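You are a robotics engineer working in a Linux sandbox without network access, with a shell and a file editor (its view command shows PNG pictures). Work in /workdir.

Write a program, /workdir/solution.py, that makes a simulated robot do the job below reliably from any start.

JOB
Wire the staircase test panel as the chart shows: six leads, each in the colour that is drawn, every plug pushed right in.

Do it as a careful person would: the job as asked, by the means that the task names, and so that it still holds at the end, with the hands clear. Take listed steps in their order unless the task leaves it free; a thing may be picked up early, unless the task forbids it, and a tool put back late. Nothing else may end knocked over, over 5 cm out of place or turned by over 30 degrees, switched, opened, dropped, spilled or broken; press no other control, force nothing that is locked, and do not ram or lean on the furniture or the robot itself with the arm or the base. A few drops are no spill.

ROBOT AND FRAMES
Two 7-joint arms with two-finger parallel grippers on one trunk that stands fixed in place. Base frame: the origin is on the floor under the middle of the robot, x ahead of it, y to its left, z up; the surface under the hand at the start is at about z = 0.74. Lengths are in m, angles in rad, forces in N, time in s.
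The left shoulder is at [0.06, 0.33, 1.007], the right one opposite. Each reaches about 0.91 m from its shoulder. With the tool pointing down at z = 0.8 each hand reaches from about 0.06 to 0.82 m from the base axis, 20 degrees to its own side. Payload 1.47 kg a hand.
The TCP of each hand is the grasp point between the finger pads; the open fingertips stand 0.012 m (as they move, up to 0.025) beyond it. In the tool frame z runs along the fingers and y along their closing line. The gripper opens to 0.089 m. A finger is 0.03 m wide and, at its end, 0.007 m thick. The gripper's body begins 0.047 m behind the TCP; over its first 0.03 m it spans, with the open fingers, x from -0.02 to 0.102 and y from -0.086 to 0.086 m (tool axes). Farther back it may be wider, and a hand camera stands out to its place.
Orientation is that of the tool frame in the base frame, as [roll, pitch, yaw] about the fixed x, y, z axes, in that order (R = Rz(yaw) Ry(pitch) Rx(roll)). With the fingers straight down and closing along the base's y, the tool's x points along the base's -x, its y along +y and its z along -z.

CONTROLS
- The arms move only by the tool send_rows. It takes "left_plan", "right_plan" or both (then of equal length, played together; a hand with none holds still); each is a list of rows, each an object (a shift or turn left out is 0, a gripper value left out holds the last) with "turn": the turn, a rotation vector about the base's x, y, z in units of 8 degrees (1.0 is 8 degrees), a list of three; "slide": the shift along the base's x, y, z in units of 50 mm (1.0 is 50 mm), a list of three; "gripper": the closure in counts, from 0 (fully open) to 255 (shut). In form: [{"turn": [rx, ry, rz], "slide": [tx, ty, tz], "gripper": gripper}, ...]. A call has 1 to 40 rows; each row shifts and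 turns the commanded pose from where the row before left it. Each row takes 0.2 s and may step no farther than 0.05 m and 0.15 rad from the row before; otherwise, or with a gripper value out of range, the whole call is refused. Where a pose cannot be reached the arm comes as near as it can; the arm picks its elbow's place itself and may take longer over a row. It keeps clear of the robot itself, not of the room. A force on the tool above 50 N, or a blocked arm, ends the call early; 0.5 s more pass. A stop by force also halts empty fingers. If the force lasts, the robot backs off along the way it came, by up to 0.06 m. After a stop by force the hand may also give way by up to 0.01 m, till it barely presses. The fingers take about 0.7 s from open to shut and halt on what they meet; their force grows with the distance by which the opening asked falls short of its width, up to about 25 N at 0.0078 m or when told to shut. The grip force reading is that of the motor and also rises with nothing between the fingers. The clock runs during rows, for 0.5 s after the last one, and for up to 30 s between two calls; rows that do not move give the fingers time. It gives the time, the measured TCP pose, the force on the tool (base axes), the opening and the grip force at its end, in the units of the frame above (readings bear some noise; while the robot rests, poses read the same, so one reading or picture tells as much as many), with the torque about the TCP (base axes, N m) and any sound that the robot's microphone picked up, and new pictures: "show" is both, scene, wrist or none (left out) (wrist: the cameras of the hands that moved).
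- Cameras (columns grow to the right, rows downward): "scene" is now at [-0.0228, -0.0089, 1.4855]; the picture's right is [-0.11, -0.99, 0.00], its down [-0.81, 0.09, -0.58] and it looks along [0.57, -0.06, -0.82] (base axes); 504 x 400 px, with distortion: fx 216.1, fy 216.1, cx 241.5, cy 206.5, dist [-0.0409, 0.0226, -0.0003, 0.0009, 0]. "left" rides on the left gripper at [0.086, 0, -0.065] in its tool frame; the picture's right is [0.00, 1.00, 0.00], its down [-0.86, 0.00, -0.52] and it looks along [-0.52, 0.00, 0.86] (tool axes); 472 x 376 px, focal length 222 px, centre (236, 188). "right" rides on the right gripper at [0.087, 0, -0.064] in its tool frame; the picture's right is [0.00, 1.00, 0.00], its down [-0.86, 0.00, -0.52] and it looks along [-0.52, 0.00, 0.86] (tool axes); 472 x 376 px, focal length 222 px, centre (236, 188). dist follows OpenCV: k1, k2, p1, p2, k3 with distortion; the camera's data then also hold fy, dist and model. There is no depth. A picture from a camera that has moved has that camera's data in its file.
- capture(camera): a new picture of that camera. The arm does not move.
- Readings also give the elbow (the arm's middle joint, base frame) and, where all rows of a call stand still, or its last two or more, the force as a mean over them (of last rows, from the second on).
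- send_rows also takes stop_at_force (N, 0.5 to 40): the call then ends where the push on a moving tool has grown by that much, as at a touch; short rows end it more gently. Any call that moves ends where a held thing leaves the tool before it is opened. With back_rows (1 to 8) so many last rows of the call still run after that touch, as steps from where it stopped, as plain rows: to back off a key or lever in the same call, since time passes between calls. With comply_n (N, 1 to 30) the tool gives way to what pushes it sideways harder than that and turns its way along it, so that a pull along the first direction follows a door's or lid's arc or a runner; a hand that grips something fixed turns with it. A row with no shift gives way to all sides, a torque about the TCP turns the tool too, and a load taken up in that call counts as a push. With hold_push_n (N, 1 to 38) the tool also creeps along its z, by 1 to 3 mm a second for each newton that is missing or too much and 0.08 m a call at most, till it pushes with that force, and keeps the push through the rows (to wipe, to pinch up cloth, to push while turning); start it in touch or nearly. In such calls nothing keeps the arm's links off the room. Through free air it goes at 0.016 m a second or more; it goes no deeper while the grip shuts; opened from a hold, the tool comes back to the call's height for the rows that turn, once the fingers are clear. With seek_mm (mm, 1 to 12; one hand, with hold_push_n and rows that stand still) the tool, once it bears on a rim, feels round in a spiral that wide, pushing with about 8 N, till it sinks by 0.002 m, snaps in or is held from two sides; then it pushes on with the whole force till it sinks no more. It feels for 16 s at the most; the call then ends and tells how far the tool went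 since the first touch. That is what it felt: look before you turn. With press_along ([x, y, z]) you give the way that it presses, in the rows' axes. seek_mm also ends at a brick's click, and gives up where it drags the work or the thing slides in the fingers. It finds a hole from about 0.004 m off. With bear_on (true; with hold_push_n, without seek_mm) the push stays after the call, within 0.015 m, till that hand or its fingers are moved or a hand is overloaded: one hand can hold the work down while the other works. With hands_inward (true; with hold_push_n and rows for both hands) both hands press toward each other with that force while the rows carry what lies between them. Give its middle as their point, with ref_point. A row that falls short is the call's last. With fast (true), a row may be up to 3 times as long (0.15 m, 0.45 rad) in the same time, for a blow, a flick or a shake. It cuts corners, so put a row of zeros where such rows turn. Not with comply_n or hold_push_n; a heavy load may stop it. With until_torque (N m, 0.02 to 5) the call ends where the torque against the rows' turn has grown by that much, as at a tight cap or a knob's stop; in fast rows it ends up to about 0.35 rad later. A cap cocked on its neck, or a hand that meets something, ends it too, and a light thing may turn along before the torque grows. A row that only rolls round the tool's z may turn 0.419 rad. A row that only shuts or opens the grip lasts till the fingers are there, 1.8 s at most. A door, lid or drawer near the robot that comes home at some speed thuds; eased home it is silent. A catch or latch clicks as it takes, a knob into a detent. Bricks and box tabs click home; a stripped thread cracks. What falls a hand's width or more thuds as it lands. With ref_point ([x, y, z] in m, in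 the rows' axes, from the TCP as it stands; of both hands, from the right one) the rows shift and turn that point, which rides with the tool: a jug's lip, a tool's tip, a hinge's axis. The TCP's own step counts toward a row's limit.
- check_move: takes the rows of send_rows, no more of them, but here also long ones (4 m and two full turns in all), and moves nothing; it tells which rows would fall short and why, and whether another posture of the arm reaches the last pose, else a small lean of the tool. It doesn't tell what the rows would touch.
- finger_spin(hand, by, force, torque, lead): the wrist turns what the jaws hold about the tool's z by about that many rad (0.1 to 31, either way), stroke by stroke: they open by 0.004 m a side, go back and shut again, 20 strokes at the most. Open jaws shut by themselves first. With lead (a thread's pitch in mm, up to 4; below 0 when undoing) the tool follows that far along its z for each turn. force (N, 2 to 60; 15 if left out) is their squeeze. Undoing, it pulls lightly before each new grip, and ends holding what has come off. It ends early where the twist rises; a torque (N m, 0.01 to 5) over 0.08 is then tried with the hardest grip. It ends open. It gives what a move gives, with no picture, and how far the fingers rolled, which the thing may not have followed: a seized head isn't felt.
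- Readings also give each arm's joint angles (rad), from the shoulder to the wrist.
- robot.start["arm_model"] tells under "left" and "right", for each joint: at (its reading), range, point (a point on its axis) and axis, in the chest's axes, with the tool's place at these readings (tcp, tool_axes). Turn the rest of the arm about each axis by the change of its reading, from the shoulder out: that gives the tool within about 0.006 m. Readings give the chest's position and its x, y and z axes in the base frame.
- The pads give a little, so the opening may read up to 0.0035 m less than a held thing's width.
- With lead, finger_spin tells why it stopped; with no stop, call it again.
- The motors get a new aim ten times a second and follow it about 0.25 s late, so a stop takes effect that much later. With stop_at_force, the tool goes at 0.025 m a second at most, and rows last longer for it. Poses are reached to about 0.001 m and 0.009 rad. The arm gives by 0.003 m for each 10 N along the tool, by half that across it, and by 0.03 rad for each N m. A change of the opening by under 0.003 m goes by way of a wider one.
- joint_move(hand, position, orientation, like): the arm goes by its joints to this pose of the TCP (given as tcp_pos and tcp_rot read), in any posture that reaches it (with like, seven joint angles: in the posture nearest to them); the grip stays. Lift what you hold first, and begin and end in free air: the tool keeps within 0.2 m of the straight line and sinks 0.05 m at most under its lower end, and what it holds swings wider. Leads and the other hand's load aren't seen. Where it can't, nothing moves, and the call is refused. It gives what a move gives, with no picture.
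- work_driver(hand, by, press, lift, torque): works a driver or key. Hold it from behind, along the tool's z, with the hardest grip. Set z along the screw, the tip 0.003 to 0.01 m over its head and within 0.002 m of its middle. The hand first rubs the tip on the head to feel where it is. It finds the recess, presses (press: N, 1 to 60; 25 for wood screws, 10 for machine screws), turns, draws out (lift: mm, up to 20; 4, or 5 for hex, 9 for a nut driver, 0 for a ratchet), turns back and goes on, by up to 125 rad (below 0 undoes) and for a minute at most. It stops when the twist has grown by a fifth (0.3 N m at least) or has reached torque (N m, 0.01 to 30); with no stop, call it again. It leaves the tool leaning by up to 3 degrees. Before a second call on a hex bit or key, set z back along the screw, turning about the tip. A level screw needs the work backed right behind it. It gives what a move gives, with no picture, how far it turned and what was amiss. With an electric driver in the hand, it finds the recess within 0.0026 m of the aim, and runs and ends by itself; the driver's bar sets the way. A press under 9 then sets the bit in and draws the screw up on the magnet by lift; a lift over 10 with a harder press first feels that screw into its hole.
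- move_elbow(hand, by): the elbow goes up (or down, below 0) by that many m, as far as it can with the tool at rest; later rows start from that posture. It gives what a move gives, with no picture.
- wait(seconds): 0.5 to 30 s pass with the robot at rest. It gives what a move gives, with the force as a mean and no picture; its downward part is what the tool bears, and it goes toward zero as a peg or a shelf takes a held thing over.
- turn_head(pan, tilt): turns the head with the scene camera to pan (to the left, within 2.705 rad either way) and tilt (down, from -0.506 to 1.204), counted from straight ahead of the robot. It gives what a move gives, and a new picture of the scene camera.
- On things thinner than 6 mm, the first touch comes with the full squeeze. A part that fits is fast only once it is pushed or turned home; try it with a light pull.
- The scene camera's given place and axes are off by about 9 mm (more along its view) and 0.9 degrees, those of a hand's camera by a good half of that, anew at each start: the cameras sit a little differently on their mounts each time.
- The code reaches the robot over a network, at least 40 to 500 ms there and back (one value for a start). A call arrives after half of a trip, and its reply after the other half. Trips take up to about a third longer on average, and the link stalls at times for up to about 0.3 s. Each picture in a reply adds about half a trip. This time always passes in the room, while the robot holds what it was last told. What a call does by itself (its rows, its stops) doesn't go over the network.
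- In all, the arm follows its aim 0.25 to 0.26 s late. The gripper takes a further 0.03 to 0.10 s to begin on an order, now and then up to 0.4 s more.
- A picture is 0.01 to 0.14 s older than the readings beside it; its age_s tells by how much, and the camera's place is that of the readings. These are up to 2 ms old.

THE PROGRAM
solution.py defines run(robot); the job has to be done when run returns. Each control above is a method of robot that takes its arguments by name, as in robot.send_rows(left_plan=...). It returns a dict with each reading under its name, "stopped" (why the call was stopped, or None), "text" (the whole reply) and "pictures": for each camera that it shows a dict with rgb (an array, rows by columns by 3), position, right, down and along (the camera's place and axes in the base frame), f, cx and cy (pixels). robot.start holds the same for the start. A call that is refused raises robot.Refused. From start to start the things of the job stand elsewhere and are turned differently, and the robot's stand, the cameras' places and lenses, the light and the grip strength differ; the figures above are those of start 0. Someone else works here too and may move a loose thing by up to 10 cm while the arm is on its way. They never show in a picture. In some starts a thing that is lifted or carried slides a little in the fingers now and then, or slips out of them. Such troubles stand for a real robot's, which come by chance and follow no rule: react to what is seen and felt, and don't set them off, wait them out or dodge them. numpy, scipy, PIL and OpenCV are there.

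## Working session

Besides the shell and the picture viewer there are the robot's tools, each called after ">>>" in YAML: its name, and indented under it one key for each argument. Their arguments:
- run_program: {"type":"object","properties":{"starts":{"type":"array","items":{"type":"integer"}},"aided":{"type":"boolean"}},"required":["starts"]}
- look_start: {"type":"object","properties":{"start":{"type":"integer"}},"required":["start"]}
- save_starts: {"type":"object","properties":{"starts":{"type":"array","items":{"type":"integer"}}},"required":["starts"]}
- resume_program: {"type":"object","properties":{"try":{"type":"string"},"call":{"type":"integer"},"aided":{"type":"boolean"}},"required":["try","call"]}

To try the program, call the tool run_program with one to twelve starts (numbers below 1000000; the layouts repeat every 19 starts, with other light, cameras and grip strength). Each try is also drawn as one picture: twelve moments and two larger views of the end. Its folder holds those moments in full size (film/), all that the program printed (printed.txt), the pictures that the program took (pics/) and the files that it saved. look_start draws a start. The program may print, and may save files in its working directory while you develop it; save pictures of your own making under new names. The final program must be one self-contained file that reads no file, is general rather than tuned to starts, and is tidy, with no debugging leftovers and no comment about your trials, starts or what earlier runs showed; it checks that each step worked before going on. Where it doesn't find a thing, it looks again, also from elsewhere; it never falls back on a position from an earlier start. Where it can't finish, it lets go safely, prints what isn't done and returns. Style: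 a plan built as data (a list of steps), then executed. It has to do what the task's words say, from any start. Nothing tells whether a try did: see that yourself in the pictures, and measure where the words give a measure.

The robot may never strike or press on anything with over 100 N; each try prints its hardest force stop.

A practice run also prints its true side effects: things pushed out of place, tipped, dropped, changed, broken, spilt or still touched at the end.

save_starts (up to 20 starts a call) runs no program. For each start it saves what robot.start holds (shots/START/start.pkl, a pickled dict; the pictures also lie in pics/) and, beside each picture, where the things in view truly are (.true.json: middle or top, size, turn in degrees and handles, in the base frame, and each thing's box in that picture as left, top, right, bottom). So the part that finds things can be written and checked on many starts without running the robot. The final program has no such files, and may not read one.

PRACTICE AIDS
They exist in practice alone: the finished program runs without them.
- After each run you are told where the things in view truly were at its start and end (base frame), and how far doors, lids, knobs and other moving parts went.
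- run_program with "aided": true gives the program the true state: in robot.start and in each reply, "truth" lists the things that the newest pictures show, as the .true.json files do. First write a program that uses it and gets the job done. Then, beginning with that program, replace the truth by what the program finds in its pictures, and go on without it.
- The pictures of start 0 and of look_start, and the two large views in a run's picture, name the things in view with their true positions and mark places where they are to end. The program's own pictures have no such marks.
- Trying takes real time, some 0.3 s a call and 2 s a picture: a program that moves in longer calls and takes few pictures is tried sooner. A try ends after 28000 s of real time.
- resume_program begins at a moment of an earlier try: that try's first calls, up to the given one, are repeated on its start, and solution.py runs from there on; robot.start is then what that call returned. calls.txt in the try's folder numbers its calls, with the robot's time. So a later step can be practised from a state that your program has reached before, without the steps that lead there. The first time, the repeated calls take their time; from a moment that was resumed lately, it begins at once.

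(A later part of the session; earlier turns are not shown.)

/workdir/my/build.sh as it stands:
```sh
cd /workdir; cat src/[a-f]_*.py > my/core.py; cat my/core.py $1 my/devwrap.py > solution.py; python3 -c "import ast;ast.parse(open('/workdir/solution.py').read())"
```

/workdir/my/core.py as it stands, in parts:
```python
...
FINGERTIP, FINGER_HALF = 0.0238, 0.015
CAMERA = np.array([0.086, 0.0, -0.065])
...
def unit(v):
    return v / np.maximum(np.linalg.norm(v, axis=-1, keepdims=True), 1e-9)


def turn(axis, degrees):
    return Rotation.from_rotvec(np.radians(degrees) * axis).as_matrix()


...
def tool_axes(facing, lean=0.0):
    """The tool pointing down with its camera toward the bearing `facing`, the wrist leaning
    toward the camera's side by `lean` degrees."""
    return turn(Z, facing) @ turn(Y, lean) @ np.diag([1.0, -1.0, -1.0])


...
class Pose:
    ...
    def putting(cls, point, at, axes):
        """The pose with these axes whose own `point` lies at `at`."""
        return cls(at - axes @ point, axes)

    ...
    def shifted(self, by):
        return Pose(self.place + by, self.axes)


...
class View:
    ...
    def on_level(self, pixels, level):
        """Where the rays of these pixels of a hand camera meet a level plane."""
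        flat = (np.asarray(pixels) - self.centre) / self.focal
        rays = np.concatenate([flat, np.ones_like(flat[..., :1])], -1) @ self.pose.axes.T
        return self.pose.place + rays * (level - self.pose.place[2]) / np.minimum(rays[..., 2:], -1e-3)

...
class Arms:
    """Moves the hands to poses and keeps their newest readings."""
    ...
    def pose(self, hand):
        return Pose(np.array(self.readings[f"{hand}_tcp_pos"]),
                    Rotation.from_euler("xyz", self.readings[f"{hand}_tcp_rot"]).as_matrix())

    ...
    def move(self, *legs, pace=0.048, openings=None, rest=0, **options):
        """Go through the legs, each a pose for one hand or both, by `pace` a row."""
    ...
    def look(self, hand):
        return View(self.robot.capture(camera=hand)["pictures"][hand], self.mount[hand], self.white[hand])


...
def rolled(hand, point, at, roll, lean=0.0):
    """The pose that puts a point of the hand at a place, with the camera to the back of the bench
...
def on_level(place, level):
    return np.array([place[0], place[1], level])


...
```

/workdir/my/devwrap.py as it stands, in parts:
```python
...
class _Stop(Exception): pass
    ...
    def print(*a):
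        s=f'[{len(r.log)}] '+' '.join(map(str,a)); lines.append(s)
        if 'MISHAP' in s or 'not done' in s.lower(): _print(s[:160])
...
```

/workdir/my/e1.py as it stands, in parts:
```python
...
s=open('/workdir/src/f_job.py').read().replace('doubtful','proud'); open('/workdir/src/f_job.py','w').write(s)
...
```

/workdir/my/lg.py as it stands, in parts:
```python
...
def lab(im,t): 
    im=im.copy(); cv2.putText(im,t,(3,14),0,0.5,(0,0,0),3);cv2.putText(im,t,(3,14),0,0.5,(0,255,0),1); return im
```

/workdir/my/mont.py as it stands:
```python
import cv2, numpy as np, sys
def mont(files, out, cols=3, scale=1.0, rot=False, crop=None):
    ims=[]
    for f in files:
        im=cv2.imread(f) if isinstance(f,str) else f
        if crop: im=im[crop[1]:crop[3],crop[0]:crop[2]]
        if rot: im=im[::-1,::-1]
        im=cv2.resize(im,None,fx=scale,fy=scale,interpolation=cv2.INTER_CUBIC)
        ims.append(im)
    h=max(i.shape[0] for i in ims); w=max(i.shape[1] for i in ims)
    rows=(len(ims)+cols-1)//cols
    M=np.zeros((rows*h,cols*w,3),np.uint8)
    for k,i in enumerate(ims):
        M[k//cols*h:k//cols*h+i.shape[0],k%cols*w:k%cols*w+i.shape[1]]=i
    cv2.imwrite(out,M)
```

>>> run_program:
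  starts: [1001,2502,4003,7777,12345,23456,34567,45678,56789,67890,271828,314159]
  aided: false

```text
start 1001: the program ran to its end; ended at 592 s after 315 calls; force stops 0; side effects: none; picture: runs/018_start1001/film.png
truly, at the start (base frame, m): red test lead middle [0.538, 0.3, 0.754]; red plug middle [0.393, 0.314, 0.758], turned -90.0 degrees; red plug middle [0.448, 0.28, 0.758], turned -90.0 degrees; red test lead middle [0.539, -0.34, 0.754]; red plug middle [0.394, -0.326, 0.758], turned -90.0 degrees; red plug middle [0.449, -0.36, 0.758], turned -90.0 degrees; yellow test lead middle [0.538, 0.168, 0.754]; yellow plug middle [0.393, 0.182, 0.758], turned -90.0 degrees; yellow plug middle [0.448, 0.148, 0.758], turned -90.0 degrees; yellow test lead middle [0.538, -0.404, 0.754]; yellow plug middle [0.394, -0.39, 0.758], turned -90.0 degrees; yellow plug middle [0.449, -0.424, 0.758], turned -90.0 degrees; blue test lead middle [0.538, 0.234, 0.754]; blue plug middle [0.393, 0.248, 0.758], turned -90.0 degrees; blue plug middle [0.448, 0.214, 0.758], turned -90.0 degrees; black test lead middle [0.539, -0.274, 0.754]
truly, at the end (base frame, m): red test lead middle [0.557, 0.029, 0.839]; red plug middle [0.462, 0.0, 0.804], turned -138.0 degrees; red plug middle [0.512, 0.035, 0.804], turned -89.0 degrees; red test lead middle [0.504, 0.022, 0.859]; red plug middle [0.512, 0.085, 0.804], turned -90.0 degrees; red plug middle [0.447, 0.085, 0.804], turned -5.0 degrees; yellow test lead middle [0.577, -0.122, 0.828]; yellow plug middle [0.512, -0.045, 0.803], turned -137.0 degrees; yellow plug middle [0.512, -0.15, 0.804], turned -89.0 degrees; yellow test lead middle [0.53, -0.122, 0.843]; yellow plug middle [0.462,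 -0.045, 0.804], turned -90.0 degrees; yellow plug middle [0.462, -0.15, 0.804], turned -4.0 degrees; blue test lead middle [0.502, -0.189, 0.845]; blue plug middle [0.397, -0.195, 0.804], turned -135.0 degrees; blue plug middle [0.462, -0.195, 0.804], turned -90.0 degrees; black test lead middle [0.465, -0.005, 0.859]

start 2502: the program ran to its end; ended at 647 s after 284 calls; force stops 0; side effects: none; picture: runs/018_start2502/film.png
truly, at the start (base frame, m): red test lead middle [0.538, 0.3, 0.754]; red plug middle [0.393, 0.314, 0.758], turned -90.0 degrees; red plug middle [0.448, 0.28, 0.758], turned -90.0 degrees; red test lead middle [0.539, -0.34, 0.754]; red plug middle [0.394, -0.326, 0.758], turned -90.0 degrees; red plug middle [0.449, -0.36, 0.758], turned -90.0 degrees; yellow test lead middle [0.538, 0.168, 0.754]; yellow plug middle [0.393, 0.182, 0.758], turned -90.0 degrees; yellow plug middle [0.448, 0.148, 0.758], turned -90.0 degrees; yellow test lead middle [0.538, -0.404, 0.754]; yellow plug middle [0.394, -0.39, 0.758], turned -90.0 degrees; yellow plug middle [0.449, -0.424, 0.758], turned -90.0 degrees; blue test lead middle [0.538, 0.234, 0.754]; blue plug middle [0.393, 0.248, 0.758], turned -90.0 degrees; blue plug middle [0.448, 0.214, 0.758], turned -90.0 degrees; black test lead middle [0.539, -0.274, 0.754]
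truly, at the end (base frame, m): red test lead middle [0.559, 0.019, 0.839]; red plug middle [0.462, 0.0, 0.804], turned -135.0 degrees; red plug middle [0.512, 0.035, 0.803], turned -90.0 degrees; red test lead middle [0.505, 0.022, 0.86]; red plug middle [0.512, 0.085, 0.804], turned -90.0 degrees; red plug middle [0.447, 0.085, 0.804], turned -4.0 degrees; yellow test lead middle [0.577, -0.122, 0.828]; yellow plug middle [0.512, -0.045, 0.804], turned -135.0 degrees; yellow plug middle [0.512, -0.15, 0.804], turned -90.0 degrees; yellow test lead middle [0.531, -0.121, 0.844]; yellow plug middle [0.462, -0.045, 0.804], turned -90.0 degrees; yellow plug middle [0.462, -0.15, 0.804], turned 0.0 degrees; blue test lead middle [0.502, -0.187, 0.847]; blue plug middle [0.397, -0.195, 0.804], turned -135.0 degrees; blue plug middle [0.462, -0.195, 0.804], turned -90.0 degrees; black test lead middle [0.465, -0.005, 0.86]

start 4003: the program ran to its end; ended at 614 s after 290 calls; force stops 0; side effects: none; picture: runs/018_start4003/film.png
truly, at the start (base frame, m): red test lead middle [0.538, 0.3, 0.754]; red plug middle [0.393, 0.314, 0.758], turned -90.0 degrees; red plug middle [0.448, 0.28, 0.758], turned -90.0 degrees; red test lead middle [0.539, -0.34, 0.754]; red plug middle [0.394, -0.326, 0.758], turned -90.0 degrees; red plug middle [0.449, -0.36, 0.758], turned -90.0 degrees; yellow test lead middle [0.538, 0.168, 0.754]; yellow plug middle [0.393, 0.182, 0.758], turned -90.0 degrees; yellow plug middle [0.448, 0.148, 0.758], turned -90.0 degrees; yellow test lead middle [0.538, -0.404, 0.754]; yellow plug middle [0.394, -0.39, 0.758], turned -90.0 degrees; yellow plug middle [0.449, -0.424, 0.758], turned -90.0 degrees; blue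 test lead middle [0.538, 0.234, 0.754]; blue plug middle [0.393, 0.248, 0.758], turned -90.0 degrees; blue plug middle [0.448, 0.214, 0.758], turned -90.0 degrees; black test lead middle [0.539, -0.274, 0.754]
truly, at the end (base frame, m): red test lead middle [0.557, 0.024, 0.838]; red plug middle [0.461, 0.001, 0.803], turned -134.0 degrees; red plug middle [0.511, 0.036, 0.804], turned -91.0 degrees; red test lead middle [0.507, 0.025, 0.86]; red plug middle [0.511, 0.086, 0.804], turned -89.0 degrees; red plug middle [0.446, 0.085, 0.804], turned -1.0 degrees; yellow test lead middle [0.575, -0.121, 0.825]; yellow plug middle [0.511, -0.044, 0.804], turned -135.0 degrees; yellow plug middle [0.512, -0.149, 0.804], turned -90.0 degrees; yellow test lead middle [0.53, -0.121, 0.841]; yellow plug middle [0.461, -0.044, 0.803], turned -90.0 degrees; yellow plug middle [0.462, -0.149, 0.803], turned -3.0 degrees; blue test lead middle [0.502, -0.188, 0.845]; blue plug middle [0.397, -0.195, 0.804], turned 180.0 degrees; blue plug middle [0.462, -0.194, 0.804], turned -90.0 degrees; black test lead middle [0.465, -0.004, 0.86]
Planning anew after insert (the red lead from FUSE IN to L): the plug did not go home in L

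start 7777: the program ran to its end; ended at 590 s after 298 calls; force stops 0; side effects: none; picture: runs/018_start7777/film.png
truly, at the start (base frame, m): red test lead middle [0.488, 0.25, 0.754]; red plug middle [0.343, 0.264, 0.758], turned -90.0 degrees; red plug middle [0.398, 0.23, 0.758], turned -90.0 degrees; red test lead middle [0.489, -0.39, 0.754]; red plug middle [0.344, -0.376, 0.758], turned -90.0 degrees; red plug middle [0.399, -0.41, 0.758], turned -90.0 degrees; yellow test lead middle [0.488, 0.118, 0.754]; yellow plug middle [0.343, 0.132, 0.758], turned -90.0 degrees; yellow plug middle [0.398, 0.098, 0.758], turned -90.0 degrees; yellow test lead middle [0.488, -0.454, 0.754]; yellow plug middle [0.344, -0.44, 0.758], turned -90.0 degrees; yellow plug middle [0.399, -0.474, 0.758], turned -90.0 degrees; blue test lead middle [0.488, 0.183, 0.754]; blue plug middle [0.343, 0.198, 0.758], turned -90.0 degrees; blue plug middle [0.398, 0.164, 0.758], turned -90.0 degrees; black test lead middle [0.489, -0.324, 0.754]
truly, at the end (base frame, m): red test lead middle [0.508, -0.027, 0.839]; red plug middle [0.412, -0.05, 0.804], turned -136.0 degrees; red plug middle [0.462, -0.015, 0.804], turned -90.0 degrees; red test lead middle [0.455, -0.027, 0.86]; red plug middle [0.462, 0.035, 0.804], turned -90.0 degrees; red plug middle [0.397, 0.035, 0.804], turned -1.0 degrees; yellow test lead middle [0.527, -0.173, 0.829]; yellow plug middle [0.462, -0.095, 0.804], turned -135.0 degrees; yellow plug middle [0.462, -0.2, 0.803], turned -90.0 degrees; yellow test lead middle [0.481, -0.171, 0.844]; yellow plug middle [0.412, -0.095, 0.804], turned -91.0 degrees; yellow plug middle [0.412, -0.2, 0.804], turned -2.0 degrees; blue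 test lead middle [0.452, -0.238, 0.848]; blue plug middle [0.347, -0.245, 0.804], turned -135.0 degrees; blue plug middle [0.412, -0.245, 0.803], turned -89.0 degrees; black test lead middle [0.415, -0.055, 0.86]

start 12345: the program ran to its end; ended at 130 s after 79 calls; force stops 0; side effects: none; picture: runs/018_start12345/film.png
truly, at the start (base frame, m): red test lead middle [0.588, 0.3, 0.754]; red plug middle [0.443, 0.314, 0.758], turned -90.0 degrees; red plug middle [0.498, 0.28, 0.758], turned -90.0 degrees; red test lead middle [0.589, -0.34, 0.754]; red plug middle [0.444, -0.326, 0.758], turned -90.0 degrees; red plug middle [0.499, -0.36, 0.758], turned -90.0 degrees; yellow test lead middle [0.588, 0.168, 0.754]; yellow plug middle [0.443, 0.182, 0.758], turned -90.0 degrees; yellow plug middle [0.498, 0.148, 0.758], turned -90.0 degrees; yellow test lead middle [0.588, -0.404, 0.754]; yellow plug middle [0.444, -0.39, 0.758], turned -90.0 degrees; yellow plug middle [0.499, -0.424, 0.758], turned -90.0 degrees; blue test lead middle [0.588, 0.234, 0.754]; blue plug middle [0.443, 0.248, 0.758], turned -90.0 degrees; blue plug middle [0.498, 0.214, 0.758], turned -90.0 degrees; black test lead middle [0.589, -0.274, 0.754]
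truly, at the end (base frame, m): red test lead middle [0.588, 0.3, 0.754]; red plug middle [0.443, 0.314, 0.758], turned -90.0 degrees; red plug middle [0.498, 0.28, 0.758], turned -90.0 degrees; red test lead middle [0.589, -0.34, 0.754]; red plug middle [0.444, -0.326, 0.758], turned -90.0 degrees; red plug middle [0.499, -0.36, 0.758], turned -90.0 degrees; yellow test lead middle [0.588, 0.168, 0.754]; yellow plug middle [0.443, 0.182, 0.758], turned -90.0 degrees; yellow plug middle [0.498, 0.148, 0.758], turned -90.0 degrees; yellow test lead middle [0.588, -0.404, 0.754]; yellow plug middle [0.444, -0.39, 0.758], turned -90.0 degrees; yellow plug middle [0.499, -0.424, 0.758], turned -90.0 degrees; blue test lead middle [0.588, 0.234, 0.754]; blue plug middle [0.443, 0.248, 0.758], turned -90.0 degrees; blue plug middle [0.498, 0.214, 0.758], turned -90.0 degrees; black test lead middle [0.589, -0.274, 0.754]
Planning anew after calibrate: the right camera did not see the sockets
Planning anew after calibrate: the right camera did not see the sockets
Planning anew after calibrate: the right camera did not see the sockets
Planning anew after calibrate: the right camera did not see the sockets
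Planning anew after calibrate: the right camera did not see the sockets
Not done: no lead is plugged in: the panel or its chart could not be made out

start 23456: the program ran to its end; ended at 609 s after 302 calls; force stops 0; side effects: none; picture: runs/018_start23456/film.png
truly, at the start (base frame, m): red test lead middle [0.638, 0.3, 0.754]; red plug middle [0.493, 0.314, 0.758], turned -90.0 degrees; red plug middle [0.548, 0.28, 0.758], turned -90.0 degrees; red test lead middle [0.639, -0.34, 0.754]; red plug middle [0.494, -0.326, 0.758], turned -90.0 degrees; red plug middle [0.549, -0.36, 0.758], turned -90.0 degrees; yellow test lead middle [0.638, 0.168, 0.754]; yellow plug middle [0.493, 0.182, 0.758], turned -90.0 degrees; yellow plug middle [0.548, 0.148, 0.758], turned -90.0 degrees; yellow test lead middle [0.638, -0.404, 0.754]; yellow plug middle [0.494, -0.39, 0.758], turned -90.0 degrees; yellow plug middle [0.549, -0.424, 0.758], turned -90.0 degrees; blue test lead middle [0.638, 0.234, 0.754]; blue plug middle [0.493, 0.248, 0.758], turned -90.0 degrees; blue plug middle [0.548, 0.214, 0.758], turned -90.0 degrees; black test lead middle [0.639, -0.274, 0.754]
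truly, at the end (base frame, m): red test lead middle [0.652, 0.0, 0.835]; red plug middle [0.561, 0.001, 0.804], turned -162.0 degrees; red plug middle [0.611, 0.036, 0.804], turned -134.0 degrees; red test lead middle [0.596, 0.089, 0.89]; red plug middle [0.611, 0.086, 0.803], turned -89.0 degrees; red plug middle [0.546, 0.086, 0.804], turned 1.0 degrees; yellow test lead middle [0.677, -0.123, 0.831]; yellow plug middle [0.611, -0.044, 0.804], turned -137.0 degrees; yellow plug middle [0.611, -0.149, 0.803], turned -90.0 degrees; yellow test lead middle [0.624, -0.108, 0.831]; yellow plug middle [0.561, -0.044, 0.804], turned -90.0 degrees; yellow plug middle [0.561, -0.149, 0.804], turned 73.0 degrees; blue test lead middle [0.599, -0.185, 0.833]; blue plug middle [0.497, -0.195, 0.804], turned -135.0 degrees; blue plug middle [0.561, -0.194, 0.804], turned -89.0 degrees; black test lead middle [0.563, -0.016, 0.854]
Planning anew after insert (the black lead from N to LAMP N): the plug did not go home in LAMP N

start 34567: the program ran to its end; ended at 650 s after 295 calls; force stops 0; side effects: none; picture: runs/018_start34567/film.png
truly, at the start (base frame, m): red test lead middle [0.488, 0.25, 0.754]; red plug middle [0.343, 0.264, 0.758], turned -90.0 degrees; red plug middle [0.398, 0.23, 0.758], turned -90.0 degrees; red test lead middle [0.489, -0.39, 0.754]; red plug middle [0.344, -0.376, 0.758], turned -90.0 degrees; red plug middle [0.399, -0.41, 0.758], turned -90.0 degrees; yellow test lead middle [0.488, 0.118, 0.754]; yellow plug middle [0.343, 0.132, 0.758], turned -90.0 degrees; yellow plug middle [0.398, 0.098, 0.758], turned -90.0 degrees; yellow test lead middle [0.488, -0.454, 0.754]; yellow plug middle [0.344,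 -0.44, 0.758], turned -90.0 degrees; yellow plug middle [0.399, -0.474, 0.758], turned -90.0 degrees; blue test lead middle [0.488, 0.183, 0.754]; blue plug middle [0.343, 0.198, 0.758], turned -90.0 degrees; blue plug middle [0.398, 0.164, 0.758], turned -90.0 degrees; black test lead middle [0.489, -0.324, 0.754]
truly, at the end (base frame, m): red test lead middle [0.509, -0.03, 0.841]; red plug middle [0.412, -0.05, 0.803], turned -157.0 degrees; red plug middle [0.462, -0.015, 0.804], turned -89.0 degrees; red test lead middle [0.454, -0.029, 0.859]; red plug middle [0.462, 0.035, 0.803], turned -92.0 degrees; red plug middle [0.397, 0.035, 0.804], turned -12.0 degrees; yellow test lead middle [0.526, -0.172, 0.825]; yellow plug middle [0.462, -0.095, 0.804], turned -139.0 degrees; yellow plug middle [0.462, -0.2, 0.804], turned -90.0 degrees; yellow test lead middle [0.48, -0.172, 0.841]; yellow plug middle [0.412, -0.095, 0.804], turned -90.0 degrees; yellow plug middle [0.412, -0.2, 0.804], turned -3.0 degrees; blue test lead middle [0.452, -0.239, 0.844]; blue plug middle [0.347, -0.245, 0.804], turned -135.0 degrees; blue plug middle [0.412, -0.245, 0.804], turned -91.0 degrees; black test lead middle [0.415, -0.056, 0.859]

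start 45678: the program ran to its end; ended at 596 s after 298 calls; force stops 0; side effects: none; picture: runs/018_start45678/film.png
truly, at the start (base frame, m): red test lead middle [0.638, 0.3, 0.754]; red plug middle [0.493, 0.314, 0.758], turned -90.0 degrees; red plug middle [0.548, 0.28, 0.758], turned -90.0 degrees; red test lead middle [0.639, -0.34, 0.754]; red plug middle [0.494, -0.326, 0.758], turned -90.0 degrees; red plug middle [0.549, -0.36, 0.758], turned -90.0 degrees; yellow test lead middle [0.638, 0.168, 0.754]; yellow plug middle [0.493, 0.182, 0.758], turned -90.0 degrees; yellow plug middle [0.548, 0.148, 0.758], turned -90.0 degrees; yellow test lead middle [0.638, -0.404, 0.754]; yellow plug middle [0.494, -0.39, 0.758], turned -90.0 degrees; yellow plug middle [0.549, -0.424, 0.758], turned -90.0 degrees; blue test lead middle [0.638, 0.234, 0.754]; blue plug middle [0.493, 0.248, 0.758], turned -90.0 degrees; blue plug middle [0.548, 0.214, 0.758], turned -90.0 degrees; black test lead middle [0.639, -0.274, 0.754]
truly, at the end (base frame, m): red test lead middle [0.65, -0.002, 0.829]; red plug middle [0.561, 0.001, 0.804], turned -134.0 degrees; red plug middle [0.611, 0.036, 0.804], turned -135.0 degrees; red test lead middle [0.624, 0.042, 0.865]; red plug middle [0.611, 0.086, 0.803], turned -90.0 degrees; red plug middle [0.546, 0.086, 0.804], turned -2.0 degrees; yellow test lead middle [0.678, -0.123, 0.832]; yellow plug middle [0.611, -0.044, 0.803], turned -137.0 degrees; yellow plug middle [0.612, -0.149, 0.804], turned -89.0 degrees; yellow test lead middle [0.625, -0.108, 0.831]; yellow plug middle [0.561, -0.044, 0.804], turned -90.0 degrees; yellow plug middle [0.562, -0.149, 0.804], turned 74.0 degrees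; blue test lead middle [0.601, -0.186, 0.84]; blue plug middle [0.497, -0.195, 0.803], turned -135.0 degrees; blue plug middle [0.562, -0.194, 0.804], turned -89.0 degrees; black test lead middle [0.563, -0.017, 0.853]
Planning anew after insert (the red lead from FUSE IN to L): the plug did not go home in L

start 56789: the program ran to its end; ended at 682 s after 330 calls; force stops 0; side effects: none; picture: runs/018_start56789/film.png
truly, at the start (base frame, m): red test lead middle [0.588, 0.3, 0.754]; red plug middle [0.443, 0.314, 0.758], turned -90.0 degrees; red plug middle [0.498, 0.28, 0.758], turned -90.0 degrees; red test lead middle [0.589, -0.34, 0.754]; red plug middle [0.444, -0.326, 0.758], turned -90.0 degrees; red plug middle [0.499, -0.36, 0.758], turned -90.0 degrees; yellow test lead middle [0.588, 0.168, 0.754]; yellow plug middle [0.443, 0.182, 0.758], turned -90.0 degrees; yellow plug middle [0.498, 0.148, 0.758], turned -90.0 degrees; yellow test lead middle [0.588, -0.404, 0.754]; yellow plug middle [0.444, -0.39, 0.758], turned -90.0 degrees; yellow plug middle [0.499, -0.424, 0.758], turned -90.0 degrees; blue test lead middle [0.588, 0.234, 0.754]; blue plug middle [0.443, 0.248, 0.758], turned -90.0 degrees; blue plug middle [0.498, 0.214, 0.758], turned -90.0 degrees; black test lead middle [0.589, -0.274, 0.754]
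truly, at the end (base frame, m): red test lead middle [0.608, 0.026, 0.841]; red plug middle [0.512, 0.0, 0.804], turned -137.0 degrees; red plug middle [0.562, 0.035, 0.804], turned -92.0 degrees; red test lead middle [0.55, 0.035, 0.872]; red plug middle [0.562, 0.085, 0.804], turned -90.0 degrees; red plug middle [0.497, 0.085, 0.804], turned 42.0 degrees; yellow test lead middle [0.629, -0.124, 0.836]; yellow plug middle [0.562, -0.045, 0.804], turned -135.0 degrees; yellow plug middle [0.562, -0.15, 0.804], turned -90.0 degrees; yellow test lead middle [0.578, -0.113, 0.831]; yellow plug middle [0.512, -0.045, 0.803], turned -93.0 degrees; yellow plug middle [0.512, -0.15, 0.804], turned 30.0 degrees; blue test lead middle [0.55, -0.189, 0.834]; blue plug middle [0.447, -0.195, 0.804], turned -135.0 degrees; blue plug middle [0.512, -0.195, 0.804], turned -90.0 degrees; black test lead middle [0.508, -0.016, 0.869]
Planning anew after pick (the black lead from N to LAMP N): the fingers met something on their way down
Planning anew after pick (the blue lead from UP C to LAMP L): the fingers met something on their way down

start 67890: the program ran to its end; ended at 601 s after 299 calls; force stops 1, the hardest at 50 N; side effects: none; picture: runs/018_start67890/film.png
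truly, at the start (base frame, m): red test lead middle [0.538, 0.3, 0.754]; red plug middle [0.393, 0.314, 0.758], turned -90.0 degrees; red plug middle [0.448, 0.28, 0.758], turned -90.0 degrees; red test lead middle [0.539, -0.34, 0.754]; red plug middle [0.394, -0.326, 0.758], turned -90.0 degrees; red plug middle [0.449, -0.36, 0.758], turned -90.0 degrees; yellow test lead middle [0.538, 0.168, 0.754]; yellow plug middle [0.393, 0.182, 0.758], turned -90.0 degrees; yellow plug middle [0.448, 0.148, 0.758], turned -90.0 degrees; yellow test lead middle [0.538, -0.404, 0.754]; yellow plug middle [0.394, -0.39, 0.758], turned -90.0 degrees; yellow plug middle [0.449, -0.424, 0.758], turned -90.0 degrees; blue test lead middle [0.538, 0.234, 0.754]; blue plug middle [0.393, 0.248, 0.758], turned -90.0 degrees; blue plug middle [0.448, 0.214, 0.758], turned -90.0 degrees; black test lead middle [0.539, -0.274, 0.754]
truly, at the end (base frame, m): red test lead middle [0.558, 0.026, 0.842]; red plug middle [0.462, 0.0, 0.804], turned -165.0 degrees; red plug middle [0.512, 0.035, 0.803], turned -89.0 degrees; red test lead middle [0.504, 0.022, 0.86]; red plug middle [0.512, 0.085, 0.804], turned -91.0 degrees; red plug middle [0.447, 0.085, 0.804], turned -5.0 degrees; yellow test lead middle [0.577, -0.122, 0.827]; yellow plug middle [0.512, -0.045, 0.804], turned -137.0 degrees; yellow plug middle [0.512, -0.15, 0.804], turned -89.0 degrees; yellow test lead middle [0.531, -0.121, 0.843]; yellow plug middle [0.462, -0.045, 0.804], turned -91.0 degrees; yellow plug middle [0.462, -0.15, 0.804], turned -5.0 degrees; blue test lead middle [0.503, -0.188, 0.846]; blue plug middle [0.397, -0.195, 0.804], turned -135.0 degrees; blue plug middle [0.462, -0.195, 0.804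], turned -90.0 degrees; black test lead middle [0.465, -0.005, 0.86]

start 271828: the program ran to its end; ended at 671 s after 295 calls; force stops 0; side effects: none; picture: runs/018_start271828/film.png
truly, at the start (base frame, m): red test lead middle [0.588, 0.3, 0.754]; red plug middle [0.444, 0.314, 0.758], turned -90.0 degrees; red plug middle [0.499, 0.28, 0.758], turned -90.0 degrees; red test lead middle [0.588, -0.34, 0.754]; red plug middle [0.444, -0.326, 0.758], turned -90.0 degrees; red plug middle [0.499, -0.36, 0.758], turned -90.0 degrees; yellow test lead middle [0.588, 0.167, 0.754]; yellow plug middle [0.444, 0.182, 0.758], turned -90.0 degrees; yellow plug middle [0.499, 0.148, 0.758], turned -90.0 degrees; yellow test lead middle [0.588, -0.405, 0.754]; yellow plug middle [0.444, -0.39, 0.758], turned -90.0 degrees; yellow plug middle [0.499, -0.424, 0.758], turned -90.0 degrees; blue test lead middle [0.588, 0.233, 0.754]; blue plug middle [0.444, 0.248, 0.758], turned -90.0 degrees; blue plug middle [0.499, 0.214, 0.758], turned -90.0 degrees; black test lead middle [0.589, -0.274, 0.754]
truly, at the end (base frame, m): red test lead middle [0.608, 0.023, 0.842]; red plug middle [0.512, 0.0, 0.803], turned -177.0 degrees; red plug middle [0.562, 0.035, 0.804], turned -91.0 degrees; red test lead middle [0.552, 0.038, 0.873]; red plug middle [0.562, 0.085, 0.804], turned -89.0 degrees; red plug middle [0.497, 0.085, 0.804], turned 40.0 degrees; yellow test lead middle [0.628, -0.123, 0.829]; yellow plug middle [0.562, -0.045, 0.804], turned -135.0 degrees; yellow plug middle [0.562, -0.15, 0.804], turned -91.0 degrees; yellow test lead middle [0.58, -0.118, 0.855]; yellow plug middle [0.512, -0.045, 0.804], turned -91.0 degrees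; yellow plug middle [0.512, -0.15, 0.804], turned 30.0 degrees; blue test lead middle [0.552, -0.186, 0.856]; blue plug middle [0.447, -0.195, 0.804], turned -135.0 degrees; blue plug middle [0.512, -0.195, 0.804], turned -90.0 degrees; black test lead middle [0.508, -0.018, 0.873]

start 314159: the program ran to its end; ended at 1982 s after 904 calls; force stops 4, the hardest at 51 N; side effects: none; picture: runs/018_start314159/film.png
truly, at the start (base frame, m): red test lead middle [0.538, 0.3, 0.754]; red plug middle [0.393, 0.314, 0.758], turned -90.0 degrees; red plug middle [0.448, 0.28, 0.758], turned -90.0 degrees; red test lead middle [0.539, -0.34, 0.754]; red plug middle [0.394, -0.326, 0.758], turned -90.0 degrees; red plug middle [0.449, -0.36, 0.758], turned -90.0 degrees; yellow test lead middle [0.538, 0.168, 0.754]; yellow plug middle [0.393, 0.182, 0.758], turned -90.0 degrees; yellow plug middle [0.448, 0.148, 0.758], turned -90.0 degrees; yellow test lead middle [0.538, -0.404, 0.754]; yellow plug middle [0.394, -0.39, 0.758], turned -90.0 degrees; yellow plug middle [0.449, -0.424, 0.758], turned -90.0 degrees; blue test lead middle [0.538, 0.234, 0.754]; blue plug middle [0.393, 0.248, 0.758], turned -90.0 degrees; blue plug middle [0.448, 0.214, 0.758], turned -90.0 degrees; black test lead middle [0.539, -0.274, 0.754]
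truly, at the end (base frame, m): red test lead middle [0.597, 0.048, 0.825]; red plug middle [0.513, 0.031, 0.819], turned -132.0 degrees; red plug middle [0.565, 0.063, 0.815], turned -98.0 degrees; red test lead middle [0.564, 0.04, 0.843]; red plug middle [0.568, 0.113, 0.818], turned -101.0 degrees; red plug middle [0.503, 0.117, 0.816], turned -2.0 degrees; yellow test lead middle [0.536, 0.097, 0.82]; yellow plug middle [0.519, -0.021, 0.809], turned -70.0 degrees; yellow test lead middle [0.474, -0.247, 0.78]; yellow plug middle [0.502, -0.136, 0.814], turned 113.0 degrees; yellow plug middle [0.47, -0.377, 0.759], turned -102.0 degrees; blue test lead middle [0.534, -0.167, 0.822]; blue plug middle [0.5, -0.163, 0.812], turned -79.0 degrees; black test lead middle [0.553, -0.211, 0.793]; black plug middle [0.539, -0.127, 0.808], turned -78.0 degrees; black plug middle [0.512, -0.295, 0.759], turned -33.0 degrees
e measured one
Planning anew after unplug (the red lead from FUSE IN to L): the right hand fell short of its goal
Planning anew after unplug (the red lead from FUSE IN to L): stopped in row 7 (right hand): the arm was blocked (hand on something outside); the commanded pose is now the measured one
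Planning anew after unplug (the red lead from FUSE IN to L): the right hand fell short of its goal
Planning anew after unplug (the red lead from FUSE IN to L): stopped in row 7 (right hand): the arm was blocked (hand on something outside); the commanded pose is now the measured one
Planning anew after unplug (the red lead from FUSE IN to L): the right hand fell short of its goal
Planning anew after unplug (the red lead from FUSE IN to L): stopped in row 7 (right hand): the arm was blocked (hand on something outside); the commanded pose is now the measured one
Planning anew after unplug (the red lead from FUSE IN to L): the right hand fell short of its goal
Planning anew after unplug (the red lead from FUSE IN to L): the right hand fell short of its goal
Planning anew after unplug (the blue lead from UP C to LAMP L): the right hand fell short of its goal
Planning anew after unplug (the blue lead from UP C to LAMP L): the right hand fell short of its goal
Planning anew after unplug (the blue lead from UP C to LAMP L): stopped in row 6 (right hand): the force on the tool passed its limit at 51 N (the readings are from after the stop); the commanded pose is now the measured one
Planning anew after unplug (the blue lead from UP C to LAMP L): the right hand fell short of its goal
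Planning anew after unplug (the blue lead from UP C to LAMP L): the right hand fell short of its goal
Planning anew after unplug (the blue lead from UP C to LAMP L): the right hand fell short of its goal
Planning anew after unplug (the blue lead from UP C to LAMP L): the right hand fell short of its goal
Planning anew after unplug (the blue lead from UP C to LAMP L): the right hand fell short of its goal
Planning anew after inspect: the panel has moved
Planning anew after inspect: the panel has moved
Planning anew after inspect: the panel has moved
Planning anew after inspect: the panel has moved
Not done: the black lead from N to LAMP N
Not done: the red lead from L to FUSE IN
Not done: the red lead from FUSE OUT to DOWN C
Not done: the yellow lead from DOWN 1 to UP 1
Not done: the blue lead from UP C to LAMP L
Not done: the yellow lead from DOWN 2 to UP 2
Not done: the last look at the plugs
```

```bash
cd /workdir/runs; ls 018_start314159 018_start12345/pics | head -50 | tr '\n' ' '; echo; head -14 018_start314159/printed.txt | cut -c1-220; wc -l 018_start314159/printed.txt; sed -n '1,4p' 018_start314159/calls.txt | cut -c1-250; grep -n -i 'limit' 018_start314159/calls.txt 018_start67890/calls.txt | cut -c1-250
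```

```text
018_start12345/pics: 000_left.json 000_left.png 000_right.json 000_right.png 000_scene.json 000_scene.png 002_right.json 002_right.png 005_right.json 005_right.png 009_right.json 009_right.png 013_right.json 013_right.png 017_left.json 017_left.png 019_right.json 019_right.png 021_left.json 021_left.png 022_right.json 022_right.png 025_left.json 025_left.png 026_right.json 026_right.png 028_right.json 028_right.png 031_right.json 031_right.png 033_right.json 033_right.png 036_right.json 036_right.png 039_left.json 039_left.png 040_right.json 040_right.png 042_left.json 042_left.png 043_right.json 043_right.png 046_left.json 046_left.png 047_right.json 047_right.png 049_right.json 049_right.png 052_right.json 
Planning anew after insert (the red lead from FUSE IN to L): a cable has caught on the left hand
Planning anew after pick (the black lead from N to LAMP N): the left hand fell short of its goal
Planning anew after insert (the black lead from N to LAMP N): the plug did not go home in N
Planning anew after insert (the black lead from N to LAMP N): the plug did not go home in N
Planning anew after insert (the black lead from N to LAMP N): the plug did not go home in N
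Planning anew after insert (the black lead from N to LAMP N): the plug did not go home in N
Planning anew after insert (the black lead from N to LAMP N): the plug did not go home in N
Planning anew after insert (the black lead from N to LAMP N): the plug did not go home in N
Planning anew after insert (the black lead from N to LAMP N): the plug did not go home in N
Planning anew after insert (the black lead from N to LAMP N): the plug sits badly in the fingers
Planning anew after insert (the black lead from N to LAMP N): the plug did not go home in N
Planning anew after insert (the blue lead from UP C to LAMP L): the plug did not go home in UP C
Planning anew after insert (the blue lead from UP C to LAMP L): the panel has moved
Planning anew after inspect: not every plug is right in
72 018_start314159/printed.txt
1 3.2 s send_rows
2 3.2 s capture
3 6.2 s send_rows
4 6.3 s capture
```

View /workdir/runs/018_start314159/film.png

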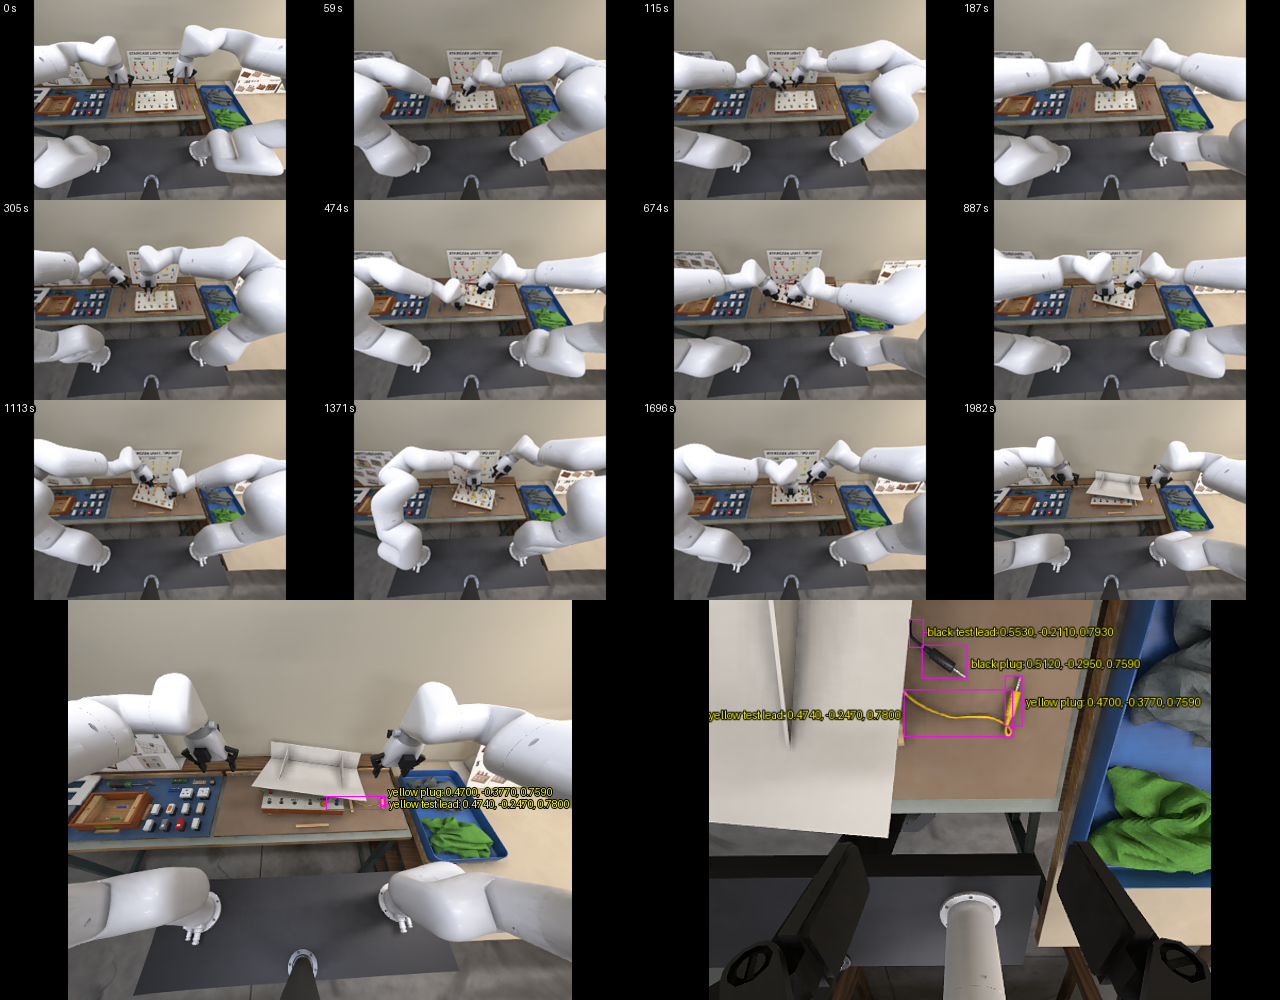

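```bash
cd /workdir/runs; awk '$2>335 && $2<480 {printf "%s:%s%s ", $1, $2, ($4=="capture"?"C":($4=="send_rows"?"":$4))}' 018_start314159/calls.txt; echo; ls 018_start314159 018_start314159/film | tr '\n' ' '; ls 018_start314159/pics | grep png | sed -n '40,66p' | tr '\n' ' '; cat ../my/res.py ../my/show.py ../my/pm.py ../my/lg.py; sed -n '15,50p' 018_start314159/printed.txt | sed 's/Planning anew after //; s/the //g' | cut -c1-120 | uniq -c
```

```text
177:339.7 178:342.0 179:342.1C 180:344.0 181:344.1C 182:345.1 183:345.9 184:350.7 185:351.7 186:358.6 187:360.3 188:360.4C 189:363.5 190:364.9 191:365.6 192:366.8 193:367.8 194:368.8 195:372.2 196:372.2C 197:374.3 198:374.4C 199:375.6 200:380.2 201:381.2 202:385.6 203:388.4 204:389.7 205:393.9 206:395.3 207:396.6 208:398.7 209:399.9 210:400.8 211:403.0 212:406.2 213:406.3C 214:410.3 215:411.1 216:413.0 217:414.2 218:416.6 219:416.6C 220:419.7 221:421.3 222:422.1 223:422.9 224:424.1 225:425.0 226:426.0 227:429.6 228:431.0 229:431.9 230:434.1 231:435.9 232:436.0C 233:439.7 234:440.5 235:442.4 236:443.3 237:446.7 238:448.3 239:450.4joint_move 240:450.5C 241:452.6 242:452.6C 243:454.1 244:473.9 245:477.0 246:479.2 
018_start314159: calls.txt film film.png pics printed.txt solution.py  018_start314159/film: 00_0s.png 01_59s.png 02_115s.png 03_187s.png 04_305s.png 05_474s.png 06_674s.png 07_887s.png 08_1113s.png 09_1371s.png 10_1696s.png 11_1982s.png 213_right.png 215_left.png 223_left.png 231_right.png 233_left.png 250_right.png 256_left.png 270_right.png 279_right.png 281_left.png 289_right.png 291_left.png 299_right.png 301_left.png 322_right.png 329_left.png 336_right.png 338_right.png 340_right.png 348_right.png 350_left.png 358_right.png 360_left.png 367_right.png 370_left.png 390_right.png 392_right.png # res.py RUN CALL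 'python text' : build a resuming dev solution
import sys,pickle,os
cp=pickle.load(open(f'/workdir/runs/{sys.argv[1]}/cps.pkl','rb'))[int(sys.argv[2])]
open('/workdir/my/extra.py','w').write(f'\n_CP={cp!r}\n{sys.argv[3]}\n')
os.system('sh /workdir/my/build.sh /workdir/my/extra.py')
import sys; sys.path.insert(0,'/workdir/my')
from lg import *
st,log=load(sys.argv[1])
a=int(sys.argv[2]) if len(sys.argv)>2 else 1; b=int(sys.argv[3]) if len(sys.argv)>3 else len(log)
for i,(n,k,r,s) in enumerate(log,1):
    if not a<=i<=b: continue
    if n=='capture': 
        t=[x for x in r.get('truth',[]) if 'panel' in str(x.get('name','')) and 'chart' not in str(x.get('name',''))]
        print(i,'cap',k['camera'],[ (x.get('middle') or x.get('top'), x.get('turn')) for x in t][:1]); continue
    hs=[h for h in('left','right') if h+'_plan' in k or k.get('hand')==h]
    print(i,'/'.join(s[:-1])[-22:],' '.join(f"{h[0]}{np.round(r[h+'_tcp_pos'],3).tolist()} F{np.round(r[h+'_force']).astype(int).tolist()} w{r[h+'_grip_width']*1e3:.1f}".replace(', ',',') for h in hs),str(r['stopped'] or '')[:40], r.get('sound') or '')
import sys; sys.path.insert(0,'/workdir/my')
from lg import *
st,log=load(sys.argv[1]); a,b=int(sys.argv[2]),int(sys.argv[3])
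cols=int(sys.argv[4]) if len(sys.argv)>4 else 4
sc=float(sys.argv[5]) if len(sys.argv)>5 else 1.0
mont([lab(bgr(p),f'{i} {c} {"/".join(e[3][:-1])[-28:]}') for i,c,p,e in pics(log) if a<=i<=b],'/workdir/my/m.png',cols,sc)
import pickle,glob,sys,numpy as np,cv2
sys.path.insert(0,'/workdir/my')
from mont import mont
np.set_printoptions(precision=4,suppress=True,linewidth=170)
def load(d): return pickle.load(open(glob.glob(f'/workdir/runs/{d}/log.pkl')[0],'rb'))
def pics(log): return [(i+1,c,p,e) for i,e in enumerate(log) for c,p in e[2].get('pictures',{}).items()]
def bgr(p): return np.ascontiguousarray(p['rgb'][...,::-1])
def lab(im,t): 
    im=im.copy(); cv2.putText(im,t,(3,14),0,0.5,(0,0,0),3);cv2.putText(im,t,(3,14),0,0.5,(0,255,0),1); return im
      1 insert (yellow lead from UP 1 to DOWN 1): panel has moved
      2 pick (yellow lead from UP 1 to DOWN 1): no plug was found where fingers can get at it
      1 put back (yellow lead from UP 1 to DOWN 1): right hand fell short of its goal
      3 hand over (yellow lead from UP 1 to DOWN 1): right hand fell short of its goal
      1 pick (yellow lead from UP 1 to DOWN 1): right hand fell short of its goal
      1 pick (yellow lead from UP 1 to DOWN 1): no plug was found where fingers can get at it
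      1 pick (yellow lead from UP 1 to DOWN 1): right hand fell short of its goal
      1 unplug (yellow lead from DOWN 2 to UP 2): fingers did not close on seated plug
      4 pick (yellow lead from DOWN 2 to UP 2): no plug was found where fingers can get at it
      2 hand over (yellow lead from DOWN 2 to UP 2): plug was not taken over
      1 insert (yellow lead from DOWN 2 to UP 2): plug did not go home in DOWN 2
      2 insert (yellow lead from DOWN 2 to UP 2): left hand fell short of its goal
      1 insert (red lead from FUSE OUT to DOWN C): right hand fell short of its goal
      1 pick (red lead from FUSE OUT to DOWN C): no plug was found where fingers can get at it
      2 pick (red lead from FUSE OUT to DOWN C): stopped in row 3 (right hand): force on tool passed its limit at 50 N (readings
      1 unplug (red lead from FUSE OUT to DOWN C): stopped in row 5 (right hand): force on tool passed its limit at 51 N (readin
      1 unplug (red lead from FUSE OUT to DOWN C): right hand fell short of its goal
      1 unplug (red lead from FUSE OUT to DOWN C): left hand fell short of its goal
      1 unplug (red lead from FUSE OUT to DOWN C): right hand fell short of its goal
      1 unplug (red lead from FUSE OUT to DOWN C): left hand fell short of its goal
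      1 unplug (red lead from FUSE OUT to DOWN C): right hand fell short of its goal
      1 unplug (red lead from FUSE IN to L): stopped in row 6 (right hand): arm was blocked (hand on something outside); command
      1 unplug (red lead from FUSE IN to L): right hand fell short of its goal
      1 unplug (red lead from FUSE IN to L): stopped in row 7 (right hand): arm was blocked (hand on something outside); command
      1 unplug (red lead from FUSE IN to L): right hand fell short of its goal
      1 unplug (red lead from FUSE IN to L): stopped in row 7 (right hand): arm was blocked (hand on something outside); command
      1 unplug (red lead from FUSE IN to L): right hand fell short of its goal
```

```bash
cd /workdir/my && cat > pp.py <<'E'
# pp.py RUN a b cols scale : montage of a run's pics/
from lg import *
import os
fs=[f for f in sorted(glob.glob(f'/workdir/runs/{sys.argv[1]}/pics/*.png')) if int(sys.argv[2])<=int(os.path.basename(f).split('_')[0])<=int(sys.argv[3])]
mont([lab(cv2.imread(f),os.path.basename(f)) for f in fs],'/workdir/my/m.png',int(sys.argv[4]),float(sys.argv[5]))
E
python pp.py 018_start314159 223 301 4 0.72
```

```text
(no output)
```

View /workdir/my/m.png

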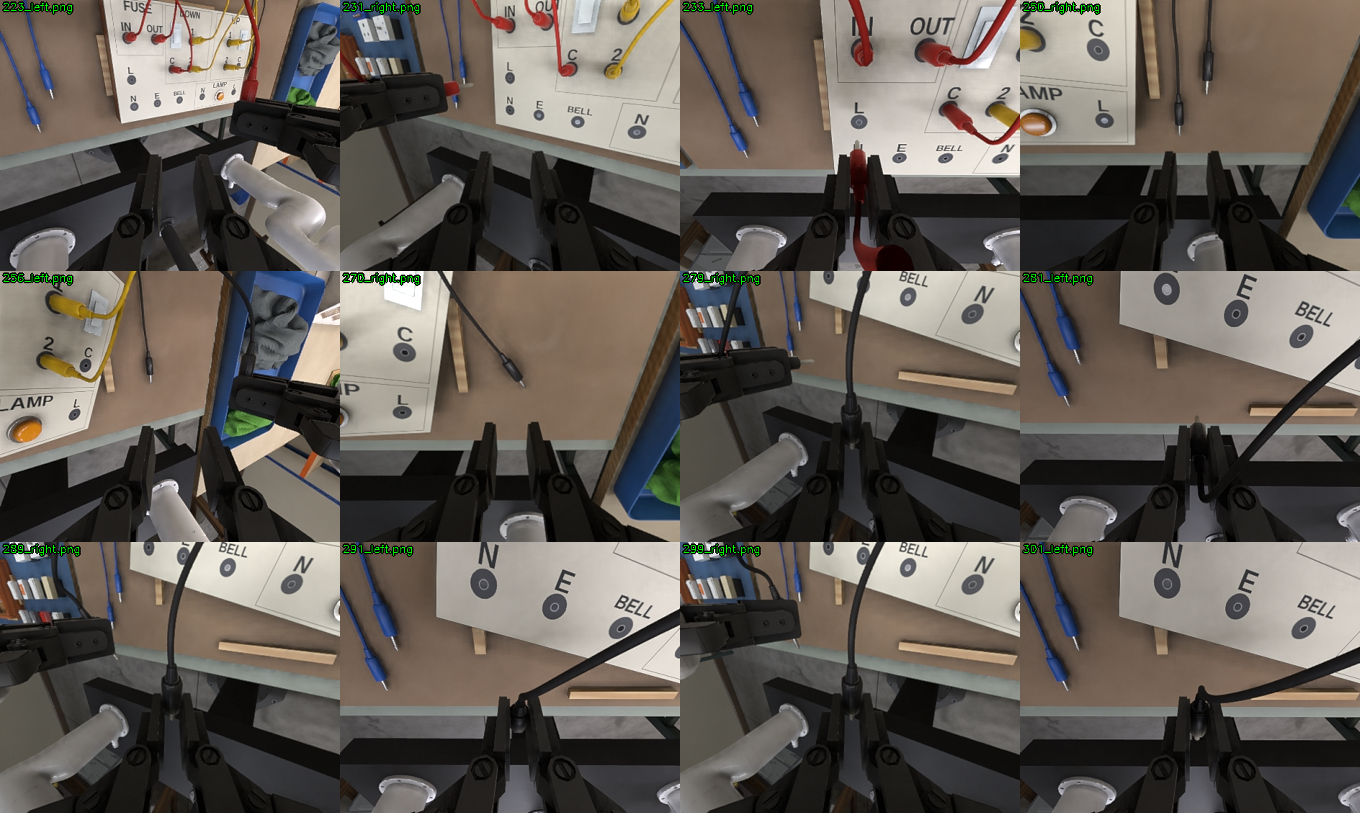

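```bash
cd /workdir && sed -n '221,252p' runs/018_start314159/calls.txt | awk '{printf "%s:%s%s ", $1, $2, ($4=="capture"?"C":($4=="send_rows"?"":$4))}'; echo; grep -c capture runs/018_start314159/calls.txt; ls runs/018_start314159/pics/*.png | wc -l; paste <(grep capture runs/018_start314159/calls.txt | cut -d' ' -f1) <(ls runs/018_start314159/pics | grep png | sort -n | tail -n +4) | sed -n '36,48p' | tr '\n\t' '; '; cat runs/018_start314159/pics/233_left.json | tr -d ' \n' | cut -c1-500
```

```text
221:421.3 222:422.1 223:422.9 224:424.1 225:425.0 226:426.0 227:429.6 228:431.0 229:431.9 230:434.1 231:435.9 232:436.0C 233:439.7 234:440.5 235:442.4 236:443.3 237:446.7 238:448.3 239:450.4joint_move 240:450.5C 241:452.6 242:452.6C 243:454.1 244:473.9 245:477.0 246:479.2 247:480.6 248:482.8 249:482.9C 250:484.9 251:485.0C 252:486.4 
124
127
172 205_right.png;179 213_right.png;181 215_left.png;188 223_left.png;196 231_right.png;198 233_left.png;213 250_right.png;219 256_left.png;232 270_right.png;240 279_right.png;242 281_left.png;249 289_right.png;251 291_left.png;{"position":[0.5386,0.088,0.9401],"right":[-0.0019,-1.0,-0.0003],"down":[-0.8224,0.0014,0.5689],"along":[-0.5689,0.0013,-0.8224],"f":221.7,"cx":236.0,"cy":188.0,"age_s":0.074}
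```

```bash
cd /workdir && cat > my/extra.py <<'E'

def run(robot):
    a=Arms(robot); s=a.pose('left'); print(s.place,a.pose('right').place)
    def see():
        a.look('left'); a.look('right')
    a.move({'right':Pose.putting(CAMERA,s.place+[0.05,-0.24,0.22],turn(X,58)@tool_axes(0,-28))},rest=1)
    see()
    back=-unit(on_level(s.axes[:,0],0)); low=s.shifted(0.025*back+0.035*Z)
    high=rolled('left',FINGERTIP*Z,on_level(s.place+0.045*back,0.7915+0.16),0)
    a.move({'left':low},stop_at_force=4); see()
    a.move({'left':high},stop_at_force=4); see()
E
sh my/build.sh /workdir/my/extra.py
```

```text
(no output)
```

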